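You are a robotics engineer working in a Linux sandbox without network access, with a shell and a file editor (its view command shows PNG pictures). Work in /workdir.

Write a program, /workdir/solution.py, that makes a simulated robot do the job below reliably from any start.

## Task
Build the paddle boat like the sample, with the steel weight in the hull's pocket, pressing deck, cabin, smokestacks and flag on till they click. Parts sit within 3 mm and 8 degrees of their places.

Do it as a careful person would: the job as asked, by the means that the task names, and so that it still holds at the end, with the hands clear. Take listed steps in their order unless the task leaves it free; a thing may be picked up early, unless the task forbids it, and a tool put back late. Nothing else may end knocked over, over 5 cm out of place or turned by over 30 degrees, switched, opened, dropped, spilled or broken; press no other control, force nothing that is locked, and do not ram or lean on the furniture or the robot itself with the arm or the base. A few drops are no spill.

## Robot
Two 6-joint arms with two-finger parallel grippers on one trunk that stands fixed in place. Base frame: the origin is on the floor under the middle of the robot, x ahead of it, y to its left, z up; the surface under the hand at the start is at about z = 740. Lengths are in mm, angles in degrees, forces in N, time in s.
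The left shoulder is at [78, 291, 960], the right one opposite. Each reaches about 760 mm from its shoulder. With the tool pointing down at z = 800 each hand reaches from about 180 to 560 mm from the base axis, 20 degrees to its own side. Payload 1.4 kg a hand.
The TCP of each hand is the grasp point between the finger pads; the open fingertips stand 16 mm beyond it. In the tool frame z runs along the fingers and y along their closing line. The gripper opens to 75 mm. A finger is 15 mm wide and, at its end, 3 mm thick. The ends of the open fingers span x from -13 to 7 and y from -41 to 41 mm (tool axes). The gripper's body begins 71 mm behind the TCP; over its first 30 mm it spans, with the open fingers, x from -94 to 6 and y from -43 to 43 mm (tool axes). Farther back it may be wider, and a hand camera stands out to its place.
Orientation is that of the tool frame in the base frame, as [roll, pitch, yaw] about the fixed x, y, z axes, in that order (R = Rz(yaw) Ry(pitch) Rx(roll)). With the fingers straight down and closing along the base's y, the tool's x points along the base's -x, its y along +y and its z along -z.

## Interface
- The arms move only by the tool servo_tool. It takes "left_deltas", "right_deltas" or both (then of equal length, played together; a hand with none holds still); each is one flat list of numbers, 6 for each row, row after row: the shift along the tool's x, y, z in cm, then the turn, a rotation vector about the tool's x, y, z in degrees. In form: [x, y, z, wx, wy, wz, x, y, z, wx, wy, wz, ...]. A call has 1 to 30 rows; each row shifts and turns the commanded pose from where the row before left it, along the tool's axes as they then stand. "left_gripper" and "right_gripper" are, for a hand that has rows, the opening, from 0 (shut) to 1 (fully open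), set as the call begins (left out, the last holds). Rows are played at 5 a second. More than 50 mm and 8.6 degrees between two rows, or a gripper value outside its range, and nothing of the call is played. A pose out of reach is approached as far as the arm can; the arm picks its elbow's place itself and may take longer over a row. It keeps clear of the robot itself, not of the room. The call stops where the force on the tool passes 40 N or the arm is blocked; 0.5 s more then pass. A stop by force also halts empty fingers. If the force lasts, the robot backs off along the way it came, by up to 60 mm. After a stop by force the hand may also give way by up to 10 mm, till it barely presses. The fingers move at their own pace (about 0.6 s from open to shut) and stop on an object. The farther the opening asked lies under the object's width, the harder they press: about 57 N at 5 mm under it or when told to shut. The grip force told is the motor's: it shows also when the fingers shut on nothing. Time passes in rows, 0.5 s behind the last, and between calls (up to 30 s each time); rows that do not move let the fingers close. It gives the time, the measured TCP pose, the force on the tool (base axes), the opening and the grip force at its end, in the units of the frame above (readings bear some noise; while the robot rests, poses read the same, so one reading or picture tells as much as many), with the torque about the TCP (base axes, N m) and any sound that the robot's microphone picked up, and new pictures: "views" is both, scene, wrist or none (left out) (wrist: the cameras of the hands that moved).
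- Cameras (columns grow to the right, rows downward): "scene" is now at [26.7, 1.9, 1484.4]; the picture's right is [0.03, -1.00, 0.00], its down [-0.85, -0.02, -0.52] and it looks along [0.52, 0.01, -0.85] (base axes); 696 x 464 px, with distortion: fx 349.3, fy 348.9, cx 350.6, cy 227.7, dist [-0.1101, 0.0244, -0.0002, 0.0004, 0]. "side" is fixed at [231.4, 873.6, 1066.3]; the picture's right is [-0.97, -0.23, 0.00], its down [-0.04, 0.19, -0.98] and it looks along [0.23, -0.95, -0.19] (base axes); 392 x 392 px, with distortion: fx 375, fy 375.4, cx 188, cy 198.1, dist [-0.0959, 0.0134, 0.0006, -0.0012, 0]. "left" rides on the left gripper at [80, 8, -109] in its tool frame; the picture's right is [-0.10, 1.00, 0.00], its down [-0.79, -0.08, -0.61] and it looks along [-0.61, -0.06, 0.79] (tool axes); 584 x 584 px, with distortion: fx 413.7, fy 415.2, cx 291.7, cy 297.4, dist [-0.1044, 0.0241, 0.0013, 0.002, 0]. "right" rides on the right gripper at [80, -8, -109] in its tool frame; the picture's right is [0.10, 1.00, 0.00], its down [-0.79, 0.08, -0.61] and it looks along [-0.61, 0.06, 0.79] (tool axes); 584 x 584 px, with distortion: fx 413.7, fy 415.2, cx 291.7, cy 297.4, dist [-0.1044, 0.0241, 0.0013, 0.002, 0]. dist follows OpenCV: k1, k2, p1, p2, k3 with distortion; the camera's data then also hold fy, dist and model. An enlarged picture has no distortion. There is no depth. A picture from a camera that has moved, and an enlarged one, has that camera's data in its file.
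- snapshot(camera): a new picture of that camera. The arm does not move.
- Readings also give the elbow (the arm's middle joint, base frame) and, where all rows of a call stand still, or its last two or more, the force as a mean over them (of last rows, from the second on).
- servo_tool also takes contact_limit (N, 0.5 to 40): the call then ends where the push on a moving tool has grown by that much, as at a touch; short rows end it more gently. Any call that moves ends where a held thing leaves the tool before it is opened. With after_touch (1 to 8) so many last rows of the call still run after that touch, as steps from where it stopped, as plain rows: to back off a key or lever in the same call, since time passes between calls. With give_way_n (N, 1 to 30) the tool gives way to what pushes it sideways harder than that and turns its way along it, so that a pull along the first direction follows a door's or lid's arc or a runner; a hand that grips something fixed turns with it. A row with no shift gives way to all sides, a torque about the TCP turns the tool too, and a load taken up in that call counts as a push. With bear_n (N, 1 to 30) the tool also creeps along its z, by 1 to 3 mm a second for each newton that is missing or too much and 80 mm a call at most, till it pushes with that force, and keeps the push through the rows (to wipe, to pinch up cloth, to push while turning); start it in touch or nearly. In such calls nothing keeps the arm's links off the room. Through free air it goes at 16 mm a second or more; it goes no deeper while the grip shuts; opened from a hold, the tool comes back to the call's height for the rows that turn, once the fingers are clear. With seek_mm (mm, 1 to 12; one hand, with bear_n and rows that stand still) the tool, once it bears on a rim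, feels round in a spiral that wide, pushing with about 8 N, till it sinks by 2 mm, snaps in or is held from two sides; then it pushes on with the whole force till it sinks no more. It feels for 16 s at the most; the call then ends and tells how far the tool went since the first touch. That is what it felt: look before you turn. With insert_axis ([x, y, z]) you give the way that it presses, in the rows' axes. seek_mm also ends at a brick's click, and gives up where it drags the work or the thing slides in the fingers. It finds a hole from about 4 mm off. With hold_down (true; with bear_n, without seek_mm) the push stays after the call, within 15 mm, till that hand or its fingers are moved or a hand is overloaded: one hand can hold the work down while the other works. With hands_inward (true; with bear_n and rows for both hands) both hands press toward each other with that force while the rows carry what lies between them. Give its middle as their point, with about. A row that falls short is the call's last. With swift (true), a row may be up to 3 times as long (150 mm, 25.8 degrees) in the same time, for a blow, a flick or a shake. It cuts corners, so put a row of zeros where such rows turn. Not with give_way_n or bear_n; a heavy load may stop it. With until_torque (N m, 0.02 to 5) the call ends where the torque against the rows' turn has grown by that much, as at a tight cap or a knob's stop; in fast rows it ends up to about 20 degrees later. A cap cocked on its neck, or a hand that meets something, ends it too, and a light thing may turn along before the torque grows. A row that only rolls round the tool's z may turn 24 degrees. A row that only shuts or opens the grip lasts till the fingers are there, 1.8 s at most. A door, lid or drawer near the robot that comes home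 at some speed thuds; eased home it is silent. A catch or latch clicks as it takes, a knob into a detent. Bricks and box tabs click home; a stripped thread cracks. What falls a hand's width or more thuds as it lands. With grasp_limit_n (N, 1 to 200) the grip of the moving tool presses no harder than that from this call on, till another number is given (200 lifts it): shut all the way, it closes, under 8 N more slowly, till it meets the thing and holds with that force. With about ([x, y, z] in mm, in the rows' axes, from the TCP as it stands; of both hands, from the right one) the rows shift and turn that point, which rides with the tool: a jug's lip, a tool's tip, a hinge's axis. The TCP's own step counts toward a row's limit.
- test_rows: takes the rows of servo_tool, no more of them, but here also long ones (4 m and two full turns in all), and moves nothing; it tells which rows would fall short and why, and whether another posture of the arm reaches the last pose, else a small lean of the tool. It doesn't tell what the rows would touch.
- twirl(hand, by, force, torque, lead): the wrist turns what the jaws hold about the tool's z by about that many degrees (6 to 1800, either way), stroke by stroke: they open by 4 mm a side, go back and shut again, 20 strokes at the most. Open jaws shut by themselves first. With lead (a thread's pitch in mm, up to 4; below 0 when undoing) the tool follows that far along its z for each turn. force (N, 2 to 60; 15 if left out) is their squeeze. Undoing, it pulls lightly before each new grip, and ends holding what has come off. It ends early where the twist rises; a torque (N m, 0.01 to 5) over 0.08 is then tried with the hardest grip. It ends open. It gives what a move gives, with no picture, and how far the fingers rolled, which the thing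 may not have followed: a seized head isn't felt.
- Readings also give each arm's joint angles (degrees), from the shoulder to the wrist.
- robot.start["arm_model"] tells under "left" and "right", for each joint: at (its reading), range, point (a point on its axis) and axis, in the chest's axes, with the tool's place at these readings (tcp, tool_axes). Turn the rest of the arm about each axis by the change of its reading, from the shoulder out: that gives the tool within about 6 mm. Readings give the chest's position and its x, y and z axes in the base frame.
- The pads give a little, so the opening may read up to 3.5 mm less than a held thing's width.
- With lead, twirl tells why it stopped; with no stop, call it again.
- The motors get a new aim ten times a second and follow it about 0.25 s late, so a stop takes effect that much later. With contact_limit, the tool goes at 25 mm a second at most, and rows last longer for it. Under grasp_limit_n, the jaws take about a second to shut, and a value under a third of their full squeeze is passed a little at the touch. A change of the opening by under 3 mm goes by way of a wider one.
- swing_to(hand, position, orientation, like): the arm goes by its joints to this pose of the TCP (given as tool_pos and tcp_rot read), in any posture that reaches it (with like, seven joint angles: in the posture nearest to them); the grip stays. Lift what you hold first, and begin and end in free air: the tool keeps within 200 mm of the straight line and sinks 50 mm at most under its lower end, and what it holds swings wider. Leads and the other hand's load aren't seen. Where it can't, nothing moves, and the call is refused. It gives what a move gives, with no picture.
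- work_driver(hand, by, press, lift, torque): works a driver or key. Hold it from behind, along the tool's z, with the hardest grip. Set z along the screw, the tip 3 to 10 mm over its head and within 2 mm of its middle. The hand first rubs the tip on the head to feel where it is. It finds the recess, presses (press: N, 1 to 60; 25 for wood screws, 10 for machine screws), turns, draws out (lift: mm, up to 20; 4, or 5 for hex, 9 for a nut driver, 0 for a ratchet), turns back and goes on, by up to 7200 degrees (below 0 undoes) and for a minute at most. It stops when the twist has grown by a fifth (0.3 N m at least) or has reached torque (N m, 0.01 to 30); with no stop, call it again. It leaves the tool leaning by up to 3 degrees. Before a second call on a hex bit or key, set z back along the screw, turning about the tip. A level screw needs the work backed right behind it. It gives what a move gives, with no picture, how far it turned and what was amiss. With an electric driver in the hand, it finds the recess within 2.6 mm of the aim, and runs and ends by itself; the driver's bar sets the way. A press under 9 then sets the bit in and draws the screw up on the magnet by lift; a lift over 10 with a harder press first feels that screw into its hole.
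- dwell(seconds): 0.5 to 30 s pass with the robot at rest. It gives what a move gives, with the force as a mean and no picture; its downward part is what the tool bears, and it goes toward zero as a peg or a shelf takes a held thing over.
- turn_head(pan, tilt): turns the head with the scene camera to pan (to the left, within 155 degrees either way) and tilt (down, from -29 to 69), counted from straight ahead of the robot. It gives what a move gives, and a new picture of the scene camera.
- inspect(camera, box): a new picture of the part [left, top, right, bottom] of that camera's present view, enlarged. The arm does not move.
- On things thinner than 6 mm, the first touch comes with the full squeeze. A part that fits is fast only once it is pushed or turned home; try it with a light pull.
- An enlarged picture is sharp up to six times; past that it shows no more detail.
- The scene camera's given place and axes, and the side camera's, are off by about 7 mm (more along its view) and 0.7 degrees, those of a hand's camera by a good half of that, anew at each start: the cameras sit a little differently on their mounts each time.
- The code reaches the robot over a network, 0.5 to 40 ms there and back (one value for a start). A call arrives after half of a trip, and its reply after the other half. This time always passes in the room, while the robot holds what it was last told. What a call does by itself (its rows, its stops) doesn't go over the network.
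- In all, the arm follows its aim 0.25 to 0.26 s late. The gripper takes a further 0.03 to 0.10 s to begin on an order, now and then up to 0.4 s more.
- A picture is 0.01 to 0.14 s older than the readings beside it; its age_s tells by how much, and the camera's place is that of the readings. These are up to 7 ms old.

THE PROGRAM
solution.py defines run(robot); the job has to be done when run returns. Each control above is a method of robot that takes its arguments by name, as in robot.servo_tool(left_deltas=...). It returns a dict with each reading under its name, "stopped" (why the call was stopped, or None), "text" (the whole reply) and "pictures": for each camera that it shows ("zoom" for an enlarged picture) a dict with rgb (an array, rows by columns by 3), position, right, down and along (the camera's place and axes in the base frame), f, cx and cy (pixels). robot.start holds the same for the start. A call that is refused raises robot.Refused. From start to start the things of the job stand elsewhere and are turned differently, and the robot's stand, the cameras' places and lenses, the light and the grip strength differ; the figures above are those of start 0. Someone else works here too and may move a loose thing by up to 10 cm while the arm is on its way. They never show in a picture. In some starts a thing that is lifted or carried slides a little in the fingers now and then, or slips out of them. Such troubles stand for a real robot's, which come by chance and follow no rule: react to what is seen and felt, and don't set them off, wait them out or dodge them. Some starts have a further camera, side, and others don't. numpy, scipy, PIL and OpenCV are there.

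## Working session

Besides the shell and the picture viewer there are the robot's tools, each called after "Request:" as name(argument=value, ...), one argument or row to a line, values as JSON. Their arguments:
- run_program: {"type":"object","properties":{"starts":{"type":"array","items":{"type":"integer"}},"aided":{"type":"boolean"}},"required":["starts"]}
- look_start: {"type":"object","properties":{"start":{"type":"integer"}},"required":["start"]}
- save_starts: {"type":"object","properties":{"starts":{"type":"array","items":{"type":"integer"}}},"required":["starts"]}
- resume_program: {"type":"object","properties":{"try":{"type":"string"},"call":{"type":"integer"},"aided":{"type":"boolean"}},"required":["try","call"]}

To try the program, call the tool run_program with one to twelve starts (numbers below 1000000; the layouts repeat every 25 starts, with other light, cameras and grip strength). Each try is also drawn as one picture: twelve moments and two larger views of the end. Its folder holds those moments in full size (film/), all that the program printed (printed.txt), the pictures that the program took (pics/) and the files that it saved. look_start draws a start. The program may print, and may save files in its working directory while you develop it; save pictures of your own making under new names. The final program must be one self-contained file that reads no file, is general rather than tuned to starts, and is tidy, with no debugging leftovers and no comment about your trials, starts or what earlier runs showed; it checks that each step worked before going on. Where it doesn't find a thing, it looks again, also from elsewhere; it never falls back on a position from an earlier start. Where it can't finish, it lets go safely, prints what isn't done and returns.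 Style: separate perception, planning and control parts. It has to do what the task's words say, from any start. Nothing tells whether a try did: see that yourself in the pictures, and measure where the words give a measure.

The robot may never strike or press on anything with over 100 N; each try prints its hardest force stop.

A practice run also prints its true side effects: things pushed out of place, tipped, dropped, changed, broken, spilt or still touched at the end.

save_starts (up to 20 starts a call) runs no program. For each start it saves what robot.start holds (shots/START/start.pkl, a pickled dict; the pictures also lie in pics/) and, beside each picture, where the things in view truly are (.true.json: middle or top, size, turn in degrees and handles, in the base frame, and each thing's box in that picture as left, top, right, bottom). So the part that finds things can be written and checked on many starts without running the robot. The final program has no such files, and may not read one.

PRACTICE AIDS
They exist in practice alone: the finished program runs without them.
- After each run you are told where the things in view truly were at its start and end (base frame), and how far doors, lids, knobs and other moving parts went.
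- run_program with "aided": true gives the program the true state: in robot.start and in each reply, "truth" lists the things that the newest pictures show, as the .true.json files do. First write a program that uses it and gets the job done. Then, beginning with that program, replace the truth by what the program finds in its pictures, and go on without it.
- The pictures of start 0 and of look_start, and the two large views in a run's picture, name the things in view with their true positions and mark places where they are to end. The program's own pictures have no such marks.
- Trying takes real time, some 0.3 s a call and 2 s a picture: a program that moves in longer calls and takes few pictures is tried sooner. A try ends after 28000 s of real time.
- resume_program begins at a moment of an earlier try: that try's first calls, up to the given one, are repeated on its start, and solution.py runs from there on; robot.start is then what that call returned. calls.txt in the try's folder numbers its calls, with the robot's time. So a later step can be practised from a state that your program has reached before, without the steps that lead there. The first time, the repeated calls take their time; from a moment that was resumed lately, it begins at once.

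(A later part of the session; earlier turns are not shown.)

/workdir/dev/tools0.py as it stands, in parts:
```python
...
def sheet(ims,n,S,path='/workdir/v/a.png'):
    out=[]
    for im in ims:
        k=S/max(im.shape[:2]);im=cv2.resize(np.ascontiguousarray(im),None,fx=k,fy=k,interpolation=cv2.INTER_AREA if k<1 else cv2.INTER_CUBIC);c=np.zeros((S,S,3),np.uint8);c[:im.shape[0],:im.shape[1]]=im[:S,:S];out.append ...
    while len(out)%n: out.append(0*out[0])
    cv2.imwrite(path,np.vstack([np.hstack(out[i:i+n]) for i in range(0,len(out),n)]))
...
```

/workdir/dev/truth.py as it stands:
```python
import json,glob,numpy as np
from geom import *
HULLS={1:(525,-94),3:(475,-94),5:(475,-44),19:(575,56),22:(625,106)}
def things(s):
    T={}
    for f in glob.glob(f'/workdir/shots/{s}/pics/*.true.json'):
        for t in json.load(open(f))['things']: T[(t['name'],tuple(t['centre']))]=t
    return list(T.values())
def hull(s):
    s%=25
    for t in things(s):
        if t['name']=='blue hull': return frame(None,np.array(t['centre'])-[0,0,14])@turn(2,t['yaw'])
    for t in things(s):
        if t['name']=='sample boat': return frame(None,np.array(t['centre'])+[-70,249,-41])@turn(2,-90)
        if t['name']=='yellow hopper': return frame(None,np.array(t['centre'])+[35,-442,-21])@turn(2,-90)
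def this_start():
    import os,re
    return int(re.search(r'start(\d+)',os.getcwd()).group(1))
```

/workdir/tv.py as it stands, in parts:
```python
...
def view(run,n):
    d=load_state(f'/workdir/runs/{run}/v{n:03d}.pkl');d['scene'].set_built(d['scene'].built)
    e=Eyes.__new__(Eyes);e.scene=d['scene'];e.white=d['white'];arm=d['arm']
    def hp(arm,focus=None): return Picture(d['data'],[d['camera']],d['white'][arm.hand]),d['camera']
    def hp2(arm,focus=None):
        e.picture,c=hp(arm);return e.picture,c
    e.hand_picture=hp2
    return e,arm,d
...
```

```bash
cd /workdir; cat dev/plan.py dev/devlog.py solution.py tv.py
```

```text
from scene import *
from arm import *

STANDOFF = 45.0         # how far behind its grasp a hand stops to look
HOVER = 20.0            # how far over the start of its fit a part is brought
PRESS_FORCE = 32.0
PARKED = np.array([0.0, -20.0, 80.0, 80.0, 90.0, 0.0])
WALLS = np.array([498.0, 170.0])
NEXT_KIT = (((-800, -140, -20), (-400, 170, 70)), ((-560, 25, 0), (-408, 110, 255)))
OWN_BODY = ((STAND[::2], STAND[1::2]), ((-80, -70, 900), (75, 70, 1560)))
GRIPPER_BOXES = (((-97, -48, -150), (11, 48, -60)), ((0, -16, -160), (95, 16, -118)))
CAMERA_BALL = (np.array([89.0, 0.0, -121.0]), 26.0)


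@dataclass(eq=False)
class Grip:
    pose: np.ndarray    # the tool in the part's frame
    width: float
    cost: float
    firm: bool          # fit for setting the part in its place


@lru_cache(maxsize=None)
def grips(kind):
    """Every way to hold a kind of part, with the pads' patch of contact centred on the hold."""
    x, z = np.meshgrid(np.arange(-26, 7.1, 0.5), np.arange(-8, 15.9, 0.5))
    on_pad = (x <= np.interp(z, FINGER[:, 0], FINGER[:, 1])) & (x >= np.interp(z, FINGER[:, 0], FINGER[:, 2]))
    pad = np.c_[x[on_pad], 0 * x[on_pad], z[on_pad]]
    found = []
    for hold in kind.holds:
        for tilt in range(-40, 60, 5):
            leaning = turn(1, -tilt) @ TOOL_DOWN
            points = apply(leaning, pad)
            rise = hold.tips - points[:, 2].min()
            patch = points[(points[:, 2] + rise > hold.band[0]) & (points[:, 2] + rise < hold.band[1])]
            pose = shift(-patch[:, 0].mean(), 0, rise) @ leaning
            cost = hold.cost + (tilt / 32.0) ** 2 + 0.02 * max(0, -tilt)
            found += [Grip(shift(hold.x) @ turn(2, way) @ pose, hold.width, cost, hold.firm) for way in hold.headings]
    return found


def box_gap(points, low, high):
    beyond = np.maximum(np.asarray(low) - points, points - np.asarray(high))
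    return np.linalg.norm(np.maximum(beyond, 0), axis=-1) + np.minimum(beyond.max(-1), 0)


def box_points(low, high):
    return np.stack(np.meshgrid(*np.linspace(low, high, 3).T), -1).reshape(-1, 3)


def gripper_gap(points, opening):
    """The least distance of points, given in the tool's frame, from the fingers, the gripper's body and its camera."""
    x, y, z = points[:, 0], np.abs(points[:, 1]) - opening / 2, points[:, 2]
    front, back, inner, outer = (np.interp(z, FINGER[:, 0], FINGER[:, k]) for k in range(1, 5))
    beyond = np.array([np.maximum(x - front, 0.78 * (back - x)), np.maximum(inner - y, y - outer), np.maximum(z - 15.8, -62 - z)])
    least = (np.sqrt((np.maximum(beyond, 0) ** 2).sum(0)) + np.minimum(beyond.max(0), 0)).min(initial=99.0)
    behind = points[z < -35]
    gaps = [box_gap(behind, *box) for box in GRIPPER_BOXES] + [np.linalg.norm(behind - CAMERA_BALL[0], axis=1) - CAMERA_BALL[1]]
    return min(least, np.min(gaps, initial=99.0) - 2.0)


@lru_cache(maxsize=None)
def gripper_balls(opening):
    """Points on the gripper's outside, in the tool's frame, with the room that each needs."""
    z = np.r_[15.8:-20:-3.0, -20:-61:-10.0]
    front, back, inner, outer = (np.interp(z, FINGER[:, 0], FINGER[:, k]) for k in range(1, 5))
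    fingers = np.vstack([np.c_[x, side * (opening / 2 + y), z]
                         for x in (front, (front + back) / 2, back) for y in (inner, outer) for side in (-1, 1)])
    body = np.vstack([box_points(*box) for box in GRIPPER_BOXES])
    return np.vstack([fingers, body, CAMERA_BALL[0]]), np.r_[np.zeros(len(fingers)), np.full(len(body), 2.0), CAMERA_BALL[1] + 2.0]


SAMPLE_SKIN = thinned(SAMPLE_BOAT.skin, 3.0)


class Space:
    """Tells how much room an arm has among the things of a scene."""

    def __init__(self, scene, arms, without=None):
        self.base = scene.base
        cloud = np.vstack([scene.boat.skin, SAMPLE_SKIN, FITTINGS.skin])
        self.cloud = np.vstack([cloud[cloud[:, 2] > 2.5]]
                               + [apply(part.pose, part.kind.shape.skin) for part in scene.loose if part is not without])
        self.other_arm = {hand: arm_balls(other, PARKED) for hand, other in zip(HANDS, HANDS[::-1])}

    def around(self, points, radii):
        """Room from the walls, the next kit and the robot's own body."""
        own = apply(inverse(self.base), points)
        gaps = ([(WALLS - points[:, :2]).min(1)] + [box_gap(points, *box) for box in NEXT_KIT]
                + [box_gap(own, *box) for box in OWN_BODY])
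        return (np.min(gaps, axis=0) - radii).min()

    def room(self, arm, q, tool, opening, part=None, carried=None):
        """The least gap of the arm at these joints; also from a further part, and that of a carried one."""
        points, radii = gripper_balls(round(opening))
        near = self.cloud[np.abs(self.cloud[:, 0] - tool[0, 3]) < 190]
        if part is not None:
            near = np.vstack([near, apply(part.pose, part.kind.shape.skin)])
        near = apply(inverse(tool), near)
        least = gripper_gap(near[(np.abs(near[:, 1]) < 80) & (near[:, 2] < 35)], opening)
        if carried is not None:
            shape = carried.kind.shape
            least = min(least, box_gap(apply(inverse(carried.pose), near), shape.low, shape.high).min(initial=99.0))
            corners = apply(carried.pose, box_points(shape.low, shape.high))
            points, radii = np.vstack([points, corners]), np.r_[radii, np.zeros(len(corners))]
        points = apply(tool, points)
        least = min(least, (points[:, 2] - radii - ground(points, 2.0 + radii)).min(), self.around(points, radii) - 2.0)
        balls, sizes = (a[2:] for a in arm_balls(arm.hand, q))
        others, other_sizes = self.other_arm[arm.hand]
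        apart = np.linalg.norm(balls[:, None] - others, axis=2) - sizes[:, None] - other_sizes
        balls = apply(self.base, balls)
        return min(least, self.around(balls, sizes), apart.min() - 30.0, (balls[:, 2] - sizes).min() - 40.0)

    def clear(self, arm, way, opening, carried, margin=12.0):
        """Whether a way through these joint angles keeps its margin, which may shrink toward its ends."""
        steps = [way[0]]
        for a, b in zip(way, way[1:]):
            far, turned = gap(forward(arm.hand, a), forward(arm.hand, b))
            steps += list(np.linspace(a, b, 2 + int(max(far / 14.0, turned / 5.0, np.abs(b - a).max() / 4.0)))[1:])
        tools = [arm.model.footing() @ forward(arm.hand, q + arm.model.errors[:6]) for q in steps]
        along = np.r_[0, np.cumsum([sum(gap(a, b)) for a, b in zip(tools, tools[1:])])]

        def room(k):
            return self.room(arm, steps[k], tools[k], opening, carried=carried)

        needed = np.minimum(room(0) - 1.5 + 0.15 * along, room(-1) - 1.5 + 0.15 * (along[-1] - along))
        order = np.argsort(np.arange(len(steps)) * 0.618 % 1)
        return all(room(k) >= min(margin, needed[k]) for k in order)

    def route(self, arm, goal, opening, carried=None):
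        """Legs of joint angles from where the arm is to a goal: as low as the things between allow."""
        start = arm.angles

        def raised(q, up, back):
            tool = arm.model.tool(q)
            inward = unit((apply(self.base, arm_root(arm.hand)) - tool[:3, 3]) * [1, 1, 0])
            return arm.model.rough_joints(shift(*(back * inward + [0, 0, up])) @ tool)

        heights = [arm.model.tool(q)[2, 3] for q in (start, goal)]
        ways = [[start, goal]]
        for back in (0, 40, 110):
            for level in min(heights) + np.array([0, 20, 40, 65, 95, 130, 180]):
                over = [raised(q, max(0, level - z), back) for q, z in zip((start, goal), heights)]
                ways.append([start, *over, goal])
        for q in (start, goal):
            ways += [[start, raised(start, up, back), np.r_[q[0], PARKED[1:]], raised(goal, up, back), goal]
                     for up, back in ((60, 0), (100, 60))]
        for way in ways:
            way = [way[0]] + [b for a, b in zip(way, way[1:]) if not np.abs(b - a).max() < 0.7]
            if joint_margin(np.array(way[1:-1] or [PARKED])).min() > 1.0 and self.clear(arm, way, opening, carried):
                return [list(np.linspace(a, b, 9)[1:]) for a, b in zip(way, way[1:])] or [[goal]]
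        raise Setback("there is no free way")


def posture_costs(arm, tools, rise):
    """How awkward it is to hold each tool pose, the standoff behind it and a pose above it; infinite out of reach."""
    q = np.array([arm.model.rough_joints(M) for M in (tools, tools @ shift(z=-STANDOFF), shift(z=rise) @ tools)])
    margin, elbow = joint_margin(q).min(0), np.nan_to_num(q[..., 2]).min(0)
    cost = (0.6 * ramp(margin, 14.0, 2.0) + 1.2 * ramp(elbow, 65.0, 25.0) + np.nan_to_num(q[0, ..., 5] / 170.0) ** 2
            + np.nan_to_num((q[0, ..., 4] - 90.0) / 60.0) ** 2)
    return np.where(margin > 2.0, cost, np.inf)


@dataclass(eq=False)
class Stop:
    """One end of a transfer: the part's pose, turned so that the grip applies, and the opening that has room there."""
    cost: float
    pose: np.ndarray
    opening: float


@dataclass(eq=False)
class Transfer:
    cost: float
    arm: Arm
    grip: Grip
    pick: Stop
    drop: Stop
    final: bool


class Planner:
    """Chooses the hand and the grip for one part, with a stop on the board between two grips where one won't do."""

    def __init__(self, scene, arms, part):
        self.scene, self.arms, self.part, self.kind = scene, arms, part, part.kind
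        self.space = Space(scene, arms, without=part)
        self.grips = grips(self.kind)
        self.stops = {}

    def costs(self, arm, pose, seated=False):
        """Posture costs for every grip and every twin of a pose."""
        tools = pose @ self.kind.twins[None] @ np.array([grip.pose for grip in self.grips])[:, None]
        costs = posture_costs(arm, tools, HOVER + self.kind.lead if seated else 30.0)
        costs += np.where(tools[..., 2, 2] > -0.5, np.inf, (np.degrees(np.arccos(-np.clip(tools[..., 2, 2], -1, 1))) / 60.0) ** 2)
        if seated:
            costs[[not grip.firm for grip in self.grips]] = np.inf
        return costs

    def stop(self, arm, grip, pose, costs, seated=False):
        """The best twin of a pose for a grip, with the room around the hand taken into account."""
        key = (arm.hand, id(grip), pose.tobytes())
        if key not in self.stops:
            best = Stop(np.inf, pose, 0.0)
            for k in np.argsort(costs)[:14]:
                if costs[k] < best.cost:
                    stop = self.rate(arm, grip, pose @ self.kind.twins[k], seated)
                    best = min(best, Stop(stop.cost + costs[k], stop.pose, stop.opening), key=lambda s: s.cost)
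            self.stops[key] = best
        return self.stops[key]

    def rate(self, arm, grip, pose, seated):
        tool, part = pose @ grip.pose, Part(self.kind, pose)
        q = arm.model.rough_joints(tool)
        best = Stop(np.inf, pose, 0.0)
        if joint_margin(q) < 0 or (seated and self.kind.clicks and not can_press(arm, q)):
            return best
        lifted = shift(z=12.0) @ tool
        shut = min(self.space.room(arm, q, tool, grip.width), self.space.room(arm, q, lifted, grip.width))
        for spare in (24.0, 16.0, 10.0, 7.0) if shut > 1.2 else ():
            opening = min(75.0, grip.width + spare)
            cost = 0.9 * ramp(opening - grip.width, 20.0, 6.0) * (0.6 if seated else 1.5)
            if cost >= best.cost:
                break
            rooms = [shut]
            for back in (0.0, 8.0, 20.0, STANDOFF):
                if min(rooms) > 1.2:
                    away = tool @ shift(z=-back)
                    rooms.append(self.space.room(arm, arm.model.rough_joints(away), away, opening, part))
            if min(rooms) > 1.2:
                cost += 2.0 * ramp(min(rooms), 2.4, 1.2) + 1.5 * ramp(min(rooms[2:]), 5.0, 2.0) + ramp(rooms[-1], 14.0, 2.0)
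                best = min(best, Stop(cost, pose, opening), key=lambda s: s.cost)
        return best

    def between(self, start, end, seated, limit=np.inf):
        """The cheapest single transfer from one pose to another, if one costs less than the limit."""
        options = []
        for arm in self.arms:
            picks, drops = self.costs(arm, start), self.costs(arm, end, seated)
            options += [(grip.cost + pick.min() + drop.min(), arm, grip, pick, drop)
                        for grip, pick, drop in zip(self.grips, picks, drops)]
        best = None
        for least, arm, grip, picks, drops in sorted(options, key=lambda option: option[0]):
            if least >= limit:
                break
            known, other = ((end, drops, True), (start, picks, False)) if seated else ((start, picks, False), (end, drops, False))
            first = self.stop(arm, grip, *known)
            if grip.cost + first.cost + other[1].min() < limit:
                second = self.stop(arm, grip, *other)
                if grip.cost + first.cost + second.cost < limit:
                    limit = grip.cost + first.cost + second.cost
                    best = Transfer(limit, arm, grip, *((second, first) if seated else (first, second)), seated)
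        return best

    def free_poses(self):
        """Upright poses on open stretches of the board."""
        shape = self.kind.shape
        poses = []
        for x in np.arange(-240.0, 230.0, 45.0):
            for y in (-100.0, -75.0, -40.0, 0.0, 45.0):
                near = self.space.cloud[np.linalg.norm(self.space.cloud[:, :2] - [x, y], axis=1) < shape.radius + 30]
                for yaw in range(0, 360 // self.kind.folds, 30) if self.kind.folds else [0]:
                    pose = shift(x, y, -shape.low[2]) @ turn(2, yaw)
                    if (within(BOARD, apply(pose, shape.vertices), -4.0).all()
                            and box_gap(apply(inverse(pose), near * [1, 1, 0]), shape.low, shape.high).min(initial=99.0) > 22):
                        poses.append(pose)
        return poses

    def transfer(self, seat):
        """The next transfer of the part on its way to a seat."""
        start = self.part.pose
        best = self.between(start, seat, True)
        limit = np.inf if best is None else best.cost - REGRASP_COST
        if limit < 1.5:
            return best
        own = np.array([grip.cost for grip in self.grips])

        def open_grips(arm, pose, seated):
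            costs = self.costs(arm, pose, seated)
            return own + [self.stop(arm, grip, pose, row, seated).cost for grip, row in zip(self.grips, costs)]

        picks, drops = ([open_grips(arm, *end) for arm in self.arms] for end in ((start, False), (seat, True)))
        options = []
        for pose in self.free_poses():
            there = [self.costs(arm, pose).min(1) for arm in self.arms]
            way = (np.linalg.norm(pose[:2, 3] - start[:2, 3]) + np.linalg.norm(pose[:2, 3] - seat[:2, 3])) / 1500.0
            options.append((np.min(np.add(picks, there)) + np.min(np.add(drops, there)) + way, way, pose))
        for least, way, pose in sorted(options, key=lambda option: option[0])[:30]:
            second = least < limit and self.between(pose, seat, True, limit - way)
            first = second and self.between(start, pose, False, limit - way - second.cost)
            if first:
                best, limit = first, first.cost + second.cost + way - 0.3
        if best is None:
            raise Setback(f"no grip reaches the {self.kind.name}")
        return best


REGRASP_COST = 1.5


def can_press(arm, q):
    return joint_margin(q + push_offset(arm.hand, q, (0, 0, 8), np.array([0, 0, -PRESS_FORCE]))) > -4.0


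def viewpoints(space, arm, target, distance, margin):
    """Joint angles from which the hand's camera has a target in clear view, with the camera's direction; best first."""
    outward = target - apply(space.base, arm_root(arm.hand))
    bearing = np.degrees(np.arctan2(outward[1], outward[0]))
    aim = apply(arm.model.mount, distance * unit([0, -0.27, 1]))
    found = []
    for tilt in range(-10, 51, 15):
        for roll in range(-90, 91, 30):
            for further in (0, 70, 160):
                R = turn(2, bearing) @ turn(1, -tilt) @ turn(2, roll) @ TOOL_DOWN
                ray = unit(R[:3, :3] @ (aim - arm.model.mount[:3, 3]))
                tool = shift(*(target - apply(R, aim) - further * ray)) @ R
                q = arm.model.rough_joints(tool)
                if joint_margin(q) > 6 and ray[2] < -0.4 and space.room(arm, q, tool, 75.0) > margin:
                    found.append((further / 80.0 + (roll / 120.0) ** 2 + 3 * (1 + ray[2]), q, ray))
                    break
    return [(q, ray) for _, q, ray in sorted(found, key=lambda view: view[0])]
import numpy as np, cv2, pickle, time, os, re
np.set_printoptions(precision=1,suppress=True,linewidth=220)
DEV=dict(t=0.0,calls=0,truth=None,n=0,f=None,extra='')
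def log(*a):
    s='%3d %5.0f '%(DEV['calls'],DEV['t'])+' '.join('%.2f'%x if isinstance(x,float) else str(x) for x in a)
    if os.path.basename(os.getcwd())=='workdir': print(s); return
    with open('log.txt','a') as f: f.write(s+'\n')
def log_reply(control,r):
    DEV['calls']+=1; DEV['t']=r.get('time_s',DEV['t'])
    if r.get('truth'): DEV['truth']=r['truth']
    extra=[l for l in r['text'].split('\n') if l and not any(l.startswith(p) for p in('left_','right_','time_s','chest','head pan','left joints','right joints','stops so far'))]
    if extra and control not in('inspect',): log('>>',' / '.join(extra)[:400])
def log_picture(tag,picture,matches,rot=True):
    from geom import apply
    DEV['n']+=1
    if os.path.basename(os.getcwd())=='workdir': return
    im=np.ascontiguousarray(picture.rgb[...,::-1]).copy()
    for m in matches:
        u=picture.project(apply(m.body.place,m.points)); w=m.residuals(1.5)[1] if hasattr(m,'ratings') else np.ones(len(u))
        for p,ww in zip(u,w): cv2.circle(im,tuple(int(v) for v in np.round(p*16)),14,(0,200,0) if ww>.1 else (255,0,255),-1,cv2.LINE_AA,4)
    cv2.imwrite('o%03d_%s.jpg'%(DEV['calls'],tag.replace(' ','_')),im[::-1,::-1] if rot else im)
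def dump(tag,obj):
    if os.path.basename(os.getcwd())!='workdir': pickle.dump(obj,open('d%03d_%s.pkl'%(DEV['calls'],tag.replace(' ','_')),'wb'))
import io
def _kinds():
    import models
    return {id(v):k for k,v in vars(models).items() if isinstance(v,(models.Kind,models.Shape))}
class _P(pickle.Pickler):
    def persistent_id(s,o):
        if type(o).__name__=='Rig': return 'RIG'
        if type(o).__name__ in('Kind','Shape'):
            if not hasattr(s,'k'): s.k=_kinds()
            return s.k.get(id(o))
class _U(pickle.Unpickler):
    rig=None
    def persistent_load(s,p):
        import models
        return s.rig if p=='RIG' else getattr(models,p)
def save_state(path,obj):
    with open(path,'wb') as f: _P(f).dump(obj)
def load_state(path,rig=None):
    with open(path,'rb') as f:
        u=_U(f);u.rig=rig;return u.load()
def _light(scene):
    import copy
    s=copy.copy(scene);s.boat=None;return s
def dump_view(data,arm,eyes,camera):
    if os.path.basename(os.getcwd())!='workdir' and DEV.get('views',True):
        save_state('v%03d.pkl'%DEV['calls'],dict(data=data,arm=arm,scene=_light(eyes.scene),white=eyes.white,camera=camera))
def checkpoint(b):
    if os.path.basename(os.getcwd())!='workdir':
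        e=dict(vars(b.eyes));e['scene']=_light(e['scene'])
        save_state('c%03d.pkl'%DEV['calls'],dict(arms=b.rig.arms,clicks=b.rig.clicks,eyes=e,b={k:v for k,v in vars(b).items() if k not in('rig','eyes')},calls=DEV['calls']))
        log('checkpoint cpu %.0f'%time.process_time())
def resume(b,path):
    d=load_state(path,b.rig);b.rig.arms=d['arms'];b.rig.clicks=d['clicks'];vars(b.eyes).update(d['eyes']);vars(b).update(d['b']);DEV['calls']=d['calls']
    b.eyes.scene.set_built(b.eyes.scene.built)
def log_survey(picture,scene):
    from fit import Edges
    for p in scene.loose: log('  found',p.kind.name,p.score,p.middle,'lean %.0f'%p.kind.lean(p.pose),'up %.1f'%p.pose[2,2])
    B=scene.bodies();log_picture('survey',picture,[Edges(picture,b,B) for b in B if len(b.shape.points)],rot=False)
import sys;sys.path.insert(0,'/workdir/dev')
from task import *
RESUME=None
def run(robot):
    b=Builder(robot)
    if RESUME: resume(b,'/workdir/runs/'+RESUME)
    b.build()
import sys;sys.path.insert(0,'/workdir/dev')
from task import *
from tools0 import draw,sheet
import devlog
np.set_printoptions(precision=2,suppress=True,linewidth=200)
class R: pass
def view(run,n):
    d=load_state(f'/workdir/runs/{run}/v{n:03d}.pkl');d['scene'].set_built(d['scene'].built)
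    e=Eyes.__new__(Eyes);e.scene=d['scene'];e.white=d['white'];arm=d['arm']
    def hp(arm,focus=None): return Picture(d['data'],[d['camera']],d['white'][arm.hand]),d['camera']
    def hp2(arm,focus=None):
        e.picture,c=hp(arm);return e.picture,c
    e.hand_picture=hp2
    return e,arm,d
def crop(e,pic,ms,point,half,S=780,dots=True):
    u=pic.project(point);k=S/(2*half)
    im=draw(pic,ms if dots else [],k);c=((u+.5)*k).astype(int)
    im=np.pad(im,((S,S),(S,S),(0,0)));return im[c[1]+S//2:c[1]+3*S//2,c[0]+S//2:c[0]+3*S//2][::-1,::-1]
```

View /workdir/start0/pics/000_scene.png

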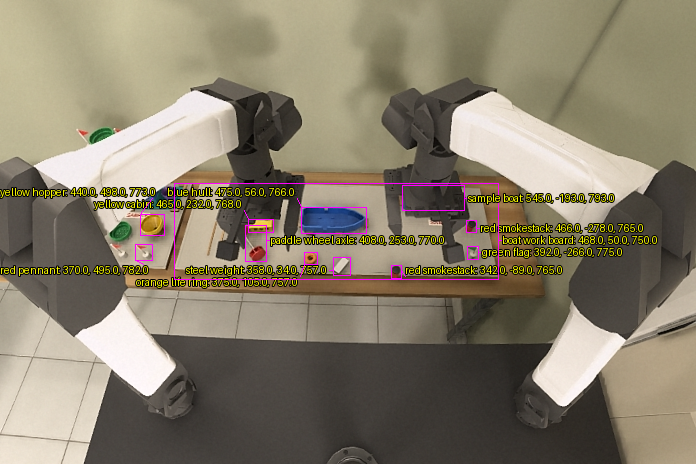

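```bash
cd /workdir; ls runs; ls runs/014_start0 | head -80; grep -v -e nudge -e "  camera" -e found -e taken runs/014_start0/log.txt | head -90; cat t8.py; cat t11.py; cat dev/tools0.py
```

```text
003_start0
004_start0
005_start0
005_start21
005_start8
006_start21
006_start8
007_start0
008_start26
008_start27
008_start28
008_start38
008_start40
008_start41
008_start43
008_start44
008_start47
009_start0
010_start0
010_start33
011_start0
011_start33
012_start33
013_start33
014_start0
c023.pkl
calls.txt
film
film.png
log.txt
o010_survey.jpg
o012_boats.jpg
o012_mount.jpg
o014_boats.jpg
o016_boats.jpg
o019_boats.jpg
o019_mount.jpg
o021_boats.jpg
o023_boats.jpg
o026_steel_weight.jpg
o028_steel_weight.jpg
o033_steel_weight.jpg
o037_steel_weight.jpg
o039_steel_weight.jpg
o041_steel_weight.jpg
o045_steel_weight.jpg
o047_steel_weight.jpg
o049_steel_weight.jpg
o052_steel_weight.jpg
o054_steel_weight.jpg
o057_steel_weight.jpg
o059_steel_weight.jpg
o061_steel_weight.jpg
o065_steel_weight.jpg
o067_steel_weight.jpg
o069_steel_weight.jpg
pics
printed.txt
solution.py
v012.pkl
v014.pkl
v016.pkl
v019.pkl
v021.pkl
v023.pkl
v026.pkl
v028.pkl
v033.pkl
v037.pkl
v039.pkl
v041.pkl
v045.pkl
v047.pkl
v049.pkl
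v052.pkl
v054.pkl
v057.pkl
v059.pkl
v061.pkl
v065.pkl
v067.pkl
v069.pkl
 10     8 head 0.93
 12    16 mount [-1.8 -0.4  5.2 -0.  -0.1 -0.1] [98.1 99.9]
 12    16 boats 0.93 [1019.2]
 14    21 boats 0.92 [1311.1]
 16    27 boats 0.95 [1187.2   75.5]
 16    27 calibrated left 3 [-0.1  0.1  0.   4.2 -0.8 -1.4 20.5 -0.8 -4.8  0.1 -0.9  0.3  0.  -0.   0.   0.1 -0.1 -0.1]
 19    37 mount [-0.6  0.  -2.5 -0.1 -0.2 -0.2] [97.  99.7]
 19    37 boats 0.83 [964.9]
 21    42 boats 0.89 [1354.3]
 23    49 boats 0.86 [1196.5]
 23    49 calibrated right 3 [ 0.   0.1  0.3 -0.9  0.7 -3.2  2.7  1.5  0.9 -0.1 -1.   0.2 -0.1 -0.  -0.2 -0.   0.   0. ]
 23    49 checkpoint cpu 9
 23    49 PLAN steel weight left 0.59 final True w 18 42.00 34.00 [  22.  -116.7    5.5] tilt [4.9 5. ]
 26    58 sight steel weight 0.95 1 [ 0.7 -1.5 -0.3  0.1  0.4 -0.3] [93.6]
 28    59 sight steel weight 0.92 1 [-0.   0.1 -0.1  0.1  0.2  0.1] [91.]
 29    61   settle 0 [-0.1  0.4  1.4 -0.1  0.2 -0. ]
 30    62 gripped 17.10 18
 33    68 sight steel weight 1.00 1 [ 1.6 -0.1  0.9  0.1  1.2  0. ] [99.4 95.9]
 36    71   settle 2 [-0.2  0.   0.   0.1 -0.5  0.3]
 37    71 sight steel weight 1.00 1 [ 0.1 -0.1 -0.2  0.  -0.1 -0. ] [100.  95.]
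 37    71 lined 3.35 [-0.2 -0.2  0.   0.  -0.4  0.3]
 39    73 sight steel weight 0.99 1 [ 0.1 -0.  -0.1 -0.1 -0.1 -0.1] [98.9 88.5]
 39    73 sunk [-0.1 -0.5  3.5 -0.   0.2 -0.3] [-6.2  3.   1.5]
 41    74 sight steel weight 0.99 1 [ 0.  -0.  -0.  -0.1 -0.  -0.1] [99.3 88.3]
 41    74 sunk [-0.1 -0.5  3.5 -0.1  0.2 -0.3] [-0.7  0.9  3.5]
 44    78   settle 2 [-0.2 -0.1  0.   0.  -0.2  0.1]
 45    78 sight steel weight 1.00 1 [-0.1 -0.   0.1 -0.   0.1 -0. ] [99.9 94.4]
 45    78 lined 0.45 [-0.1 -0.3  0.  -0.  -0.3  0.1]
 47    79 sight steel weight 1.00 1 [ 0. -0. -0. -0. -0.  0.] [100.   91.8]
 47    79 sunk [ 0.2  0.1  3.5 -0.1  0.2 -0.1] [-3.3  3.5  3. ]
 49    80 sight steel weight 1.00 1 [ 0.  0. -0. -0.  0. -0.] [100.   93.9]
 49    80 sunk [ 0.2  0.1  3.5 -0.1  0.3 -0.1] [-6.5  3.7  3.4]
 51    83   settle 1 [-0.   0.1  0.   0.4 -0.5  0.1]
 52    83 sight steel weight 0.99 1 [-0. -0.  0.  0.  0. -0.] [99.1 93.7]
 52    83 lined 2.38 [ 0.1  0.   0.   0.3 -0.5  0.1]
 54    84 sight steel weight 1.00 1 [-0. -0.  0. -0.  0.  0.] [100.  95.]
 54    84 sunk [ 0.6  0.8  3.5 -0.1  0.3 -0.1] [-1.5  0.6  3. ]
 56    87   settle 1 [-0.1 -0.1  0.   0.4 -0.6  0.3]
 57    87 sight steel weight 1.00 1 [-0. -0. -0.  0.  0. -0.] [99.5 94.7]
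 57    87 lined 2.46 [-0.3 -0.3  0.   0.4 -0.5  0.3]
 59    88 sight steel weight 1.00 1 [ 0.   0.  -0.  -0.1 -0.   0. ] [99.7 94.4]
 59    88 sunk [ 0.1 -0.2  3.4 -0.6  0.6 -0.4] [-5.1  3.2  2.9]
 61    90 sight steel weight 0.99 1 [ 0.  -0.  -0.   0.1 -0.  -0. ] [98.7 91. ]
 61    90 sunk [ 0.1 -0.2  3.4 -0.5  0.6 -0.4] [-4.1  2.6  3. ]
 64    93   settle 2 [-0.2  0.   0.   0.6 -0.6  0.4]
 65    93 sight steel weight 1.00 1 [-0.1 -0.   0.1 -0.1  0.  -0.1] [100.   95.4]
 65    93 lined 2.83 [-0.4  0.1  0.   0.6 -0.6  0.5]
 67    94 sight steel weight 1.00 1 [ 0. -0. -0. -0. -0.  0.] [100.   92.9]
 67    94 sunk [ 0.2 -0.7  3.4 -0.7  0.7 -0.5] [-1.6  2.2  3. ]
 69    96 sight steel weight 1.00 1 [-0.  0.  0.  0.  0.  0.] [99.7 94.5]
 69    96 sunk [ 0.1 -0.7  3.4 -0.7  0.7 -0.5] [-1.2  1.   2.9]
 70    97 SETBACK the steel weight does not go in
exec(open('/workdir/dev/tools0.py').read())
from see import *
import truth,glob,time,re
TR={}
for l in open('all_truth.txt'):
    if l.startswith('=='): L=int(l.split()[1]);TR[L]=[]
    else:
        m=re.match(r'\s*(.*?) (\[.*?\]) (\[.*?\]) (\S+) (\S+)',l);TR[L].append((m[1],np.array(eval(m[2])),float(m[4]),float(m[5])))
import os;DBG=os.environ.get('DBG','');ims=[]
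for f in sys.argv[1:]:
    s=int(f.split('start')[1]);t0=time.time()
    log=pickle.load(open(f+'/log.pkl','rb'));snap=[r for n,k,r in log if n=='turn_head'][0]['pictures']['scene']
    p=Picture(snap,white=whiteness(snap['rgb']));H=Finder(p,[],BOARD_HEIGHT).find(EMPTY_HULL)
    Z=zooms(f+'/log.pkl');d=mosaic([z['pic'] for z in Z]);T=truth.hull(s)
    pic,base,sup=place_head(d,H[0].pose);print(s,'hull %.2f %.2f'%(H[0].score,sup),untwist(base@T),'%.1fs'%(time.time()-t0))
    sc=Scene(base);F=Finder(pic,sc.bodies()+[sc.robot_body({h:read_q(Z[0]['r'],h) for h in HANDS})]);out=[]
    for kind,n in((CABIN,1),(AXLE,1),(STACK,2),(RING,1),(FLAG,1),(DECK,1),(WEIGHT,1)):
        t0=time.time()
        if kind.name in DBG:
            for g in (F.colour_guesses(kind) if kind.spot else F.edge_guesses(kind)):
                q=F.fit(kind,g);print('      ',apply(T,q.middle),'%.0f %.0f  %.2f'%(heading(g),np.degrees(np.arccos(q.pose[2,2])),q.score),F.overlap(kind,[g,q.pose]) if kind.spot else '')
        fs=F.find(kind,n);sc.loose+=fs
        for part in fs:
            c=apply(T,part.middle);t=min([t for t in TR[s%25] if kind.name in t[0]],key=lambda t:np.linalg.norm(t[1]-c))
            out.append('%s %.2f e%s y%.0f t%.0f/%.0f %.1fs'%(kind.name[-5:],part.score,(c-t[1]).round(0).astype(int),wrap(heading(T@part.pose)-t[2],360/kind.folds if kind.folds else 1),np.degrees(np.arccos(part.pose[2,2])),t[3],time.time()-t0))
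        if len(fs)<n: out.append('MISS '+kind.name)
    print('   ',' | '.join(out))
    B=sc.bodies();im=draw(pic,[Edges(pic,b,B) for b in B if len(b.shape.points)]);im[outlines(pic,F.known[2:4])]//=2;im[outlines(pic,F.known[2:4]),2]+=60;ims.append(im)
cv2.imwrite('v/a.png',ims[-1])
import sys;sys.path.insert(0,'/workdir/dev')
from plan import *
import truth,time,re
exec(open('t8.py').read().split('import truth,glob,time,re')[1].split('import os')[0])
class A: pass
def scene_of(L):
    T=truth.hull(L);sc=Scene(inverse(T));arms=[]
    for h in HANDS:
        a=A();a.hand=h;a.model=ArmModel(h,sc.base,np.eye(4));a.model.errors[:]=0;arms.append(a)
    for name,c,yaw,tilt in TR[L]:
        for kind in (WEIGHT,AXLE,DECK,RING,CABIN,STACK,FLAG):
            if name.endswith(kind.name):
                rest=kind.rests[1] if 80<tilt<100 and kind is not AXLE else UPRIGHT
                M=inverse(T)@shift(*c)@turn(2,yaw)@rest@shift(*-kind.shape.centre)
                ps=resting(kind.shape,M);want=0 if kind is AXLE or tilt>80 else tilt
                P=min(ps,key=lambda P:abs(apply(P,kind.shape.centre)[2]-(c[2]-752))+.3*abs(kind.lean(P)-want)*(kind is not AXLE))
                sc.loose.append(Part(kind,P))
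    return sc,arms
def tilt_of(M): return np.degrees(np.arccos(-M[2,2]))
if __name__=='__main__':
  for L in map(int,sys.argv[1:]):
    sc,arms=scene_of(L);out=[];t0=time.time()
    for kind,seat in BUILD_ORDER:
        ps=[p for p in sc.loose if p.kind is kind]
        if not ps: out.append(kind.name[-4:]+' none');sc.set_built(sc.built+[Part(kind,seat)]);continue
        part=ps[0];s=kind.name[-4:]
        for i in range(3):
            try: t=Planner(sc,arms,part).transfer(seat)
            except Setback: s+=' FAIL';break
            s+=' %s%.1f(%.0f>%.0f w%.0f)'%(t.arm.hand[0].upper(),t.cost,tilt_of(t.pick.pose@t.grip.pose),tilt_of(t.drop.pose@t.grip.pose),t.grip.width);part.pose=t.drop.pose
            if t.final:break
        out.append(s);sc.loose.remove(part);sc.set_built(sc.built+[Part(kind,seat)])
    print(L,'%.0fs'%(time.time()-t0),' | '.join(out),flush=True)
import sys;sys.path.insert(0,'/workdir/dev')
from explore import *
np.set_printoptions(precision=2,suppress=True,linewidth=200)
def zooms(path):
    log=pickle.load(open(path,'rb')); out=[];last=log[0][2]
    for n,k,r in log:
        if n=='inspect': out.append(dict(cam=k['camera'],pic=r['pictures']['zoom'],r=last))
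        elif 'left_tool_pos' in r: last=r
    return out
def rect(pic,C,O,box,k=6):
    "O: frame of plane; box x0,x1,y0,y1"
    xs=np.arange(box[0],box[1],1/k);ys=np.arange(box[3],box[2],-1/k)
    X,Y=np.meshgrid(xs,ys);v=apply(inverse(C)@O,np.stack([X,Y,0*X],-1))
    u=(v[...,:2]/v[...,2:]*pic['f']+[pic['cx'],pic['cy']]).astype(np.float32)
    im=cv2.remap(np.ascontiguousarray(pic['rgb'][...,::-1]),u[...,0],u[...,1],cv2.INTER_CUBIC)
    for x in range(int(np.ceil(box[0]/50))*50,int(box[1]),50):
        c=int((x-box[0])*k);im[::4,c]=(255,0,255);cv2.putText(im,str(x),(c+2,12),0,.4,(0,0,255))
    for y in range(int(np.ceil(box[2]/50))*50,int(box[3]),50):
        c=min(int((box[3]-y)*k),im.shape[0]-1);im[c,::4]=(255,0,255);cv2.putText(im,str(y),(2,c-2),0,.4,(0,0,255))
    return im
from fit import *
import pm
def draw(pic,matches,k=1,rot=False):
    im=cv2.resize(np.ascontiguousarray(pic.rgb[...,::-1]),None,fx=k,fy=k,interpolation=cv2.INTER_CUBIC)
    for m in matches:
        if m.picture is not pic: continue
        u=pic.project(apply(m.body.place,m.points)); w=m.residuals(1.5)[1] if hasattr(m,'ratings') else np.ones(len(u))
        for p,ww in zip(u,w): cv2.circle(im,tuple(np.round(((p+.5)*k-.5)*16).astype(int)),int(14),(0,200,0) if ww>.12 else (255,0,255),-1,cv2.LINE_AA,4)
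    return im[::-1,::-1] if rot else im
def sheet(ims,n,S,path='/workdir/v/a.png'):
    out=[]
    for im in ims:
        k=S/max(im.shape[:2]);im=cv2.resize(np.ascontiguousarray(im),None,fx=k,fy=k,interpolation=cv2.INTER_AREA if k<1 else cv2.INTER_CUBIC);c=np.zeros((S,S,3),np.uint8);c[:im.shape[0],:im.shape[1]]=im[:S,:S];out.append(c)
    while len(out)%n: out.append(0*out[0])
    cv2.imwrite(path,np.vstack([np.hstack(out[i:i+n]) for i in range(0,len(out),n)]))
def white_of(rgb):
    x=rgb.reshape(-1,3).astype(float);s=(x.max(1)-x.min(1))/(x.max(1)+x.min(1)+1);x=x[(s<.14)&(x.mean(1)>120)&(x.max(1)<250)];w=np.median(x/x.mean(1,keepdims=True),0);return w
def shapefit(make,P,pics,poses,fixed=(),iters=6,others=None,reach=5,sig=1.5,psd=1.5):
    P=dict(P);P0=dict(P);keys=[k for k in P if k not in fixed]
    for it in range(iters):
        sh=make(P);D=[]
        for k in keys:
            for e in(.02,-.02,.003,-.003):
                s2=make(dict(P,**{k:P[k]+e}))
                if len(s2.points)==len(sh.points):break
            D.append((s2.points-sh.points)/e if len(s2.points)==len(sh.points) else 0*sh.points)
        D=np.array(D);n=len(keys)+6*len(pics);A=np.zeros((n,n));g=np.zeros(n);ms=[]
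        for i,(p,E) in enumerate(zip(pics,poses)):
            b=Body(sh,[E]);m=align([p],[b]+(others[i] if others else []),(reach,),limit=2000)[0];ms.append(m)
            miss,w=m.residuals(sig);w=w*np.minimum(m.lengths/6,1)/1.5**2
            Jp=[bl for l,bl in m.jacobians()][0];J=np.zeros((len(miss),n));J[:,len(keys)+6*i:len(keys)+6*i+6]=Jp
            J[:,:len(keys)]=np.einsum('knj,nj->nk',D[:,m.index],Jp[:,:3]);A+=J.T@(J*w[:,None]);g+=J.T@(w*miss)
            A[len(keys)+6*i:len(keys)+6*i+6,len(keys)+6*i:len(keys)+6*i+6]+=E.information
        A[:len(keys),:len(keys)]+=np.eye(len(keys))/psd**2;g[:len(keys)]+=np.array([P0[k]-P[k] for k in keys])/psd**2
        x=np.linalg.solve(A,g);sd=np.sqrt(np.diag(np.linalg.inv(A)))
        for k,d in zip(keys,x):P[k]+=d
        for i,E in enumerate(poses):E.M=E.M@twist(x[len(keys)+6*i:len(keys)+6*i+6])
    print(make.__name__,' '.join('%s=%.2f(%.2f)'%(k,P[k],s) for k,s in zip(keys,sd)),'sup',np.array([m.support() for m in ms]))
    return P,ms
```

```bash
cd /workdir; cat > t12.py <<'E'
from tv import *
ims=[]
for n in (26,28,37,41):
    e,arm,d=view('014_start0',n)
    ims.append(d['data']['rgb'][::-1,::-1,::-1])
sheet(ims,2,640)
E
python t12.py
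```

```text
(no output)
```

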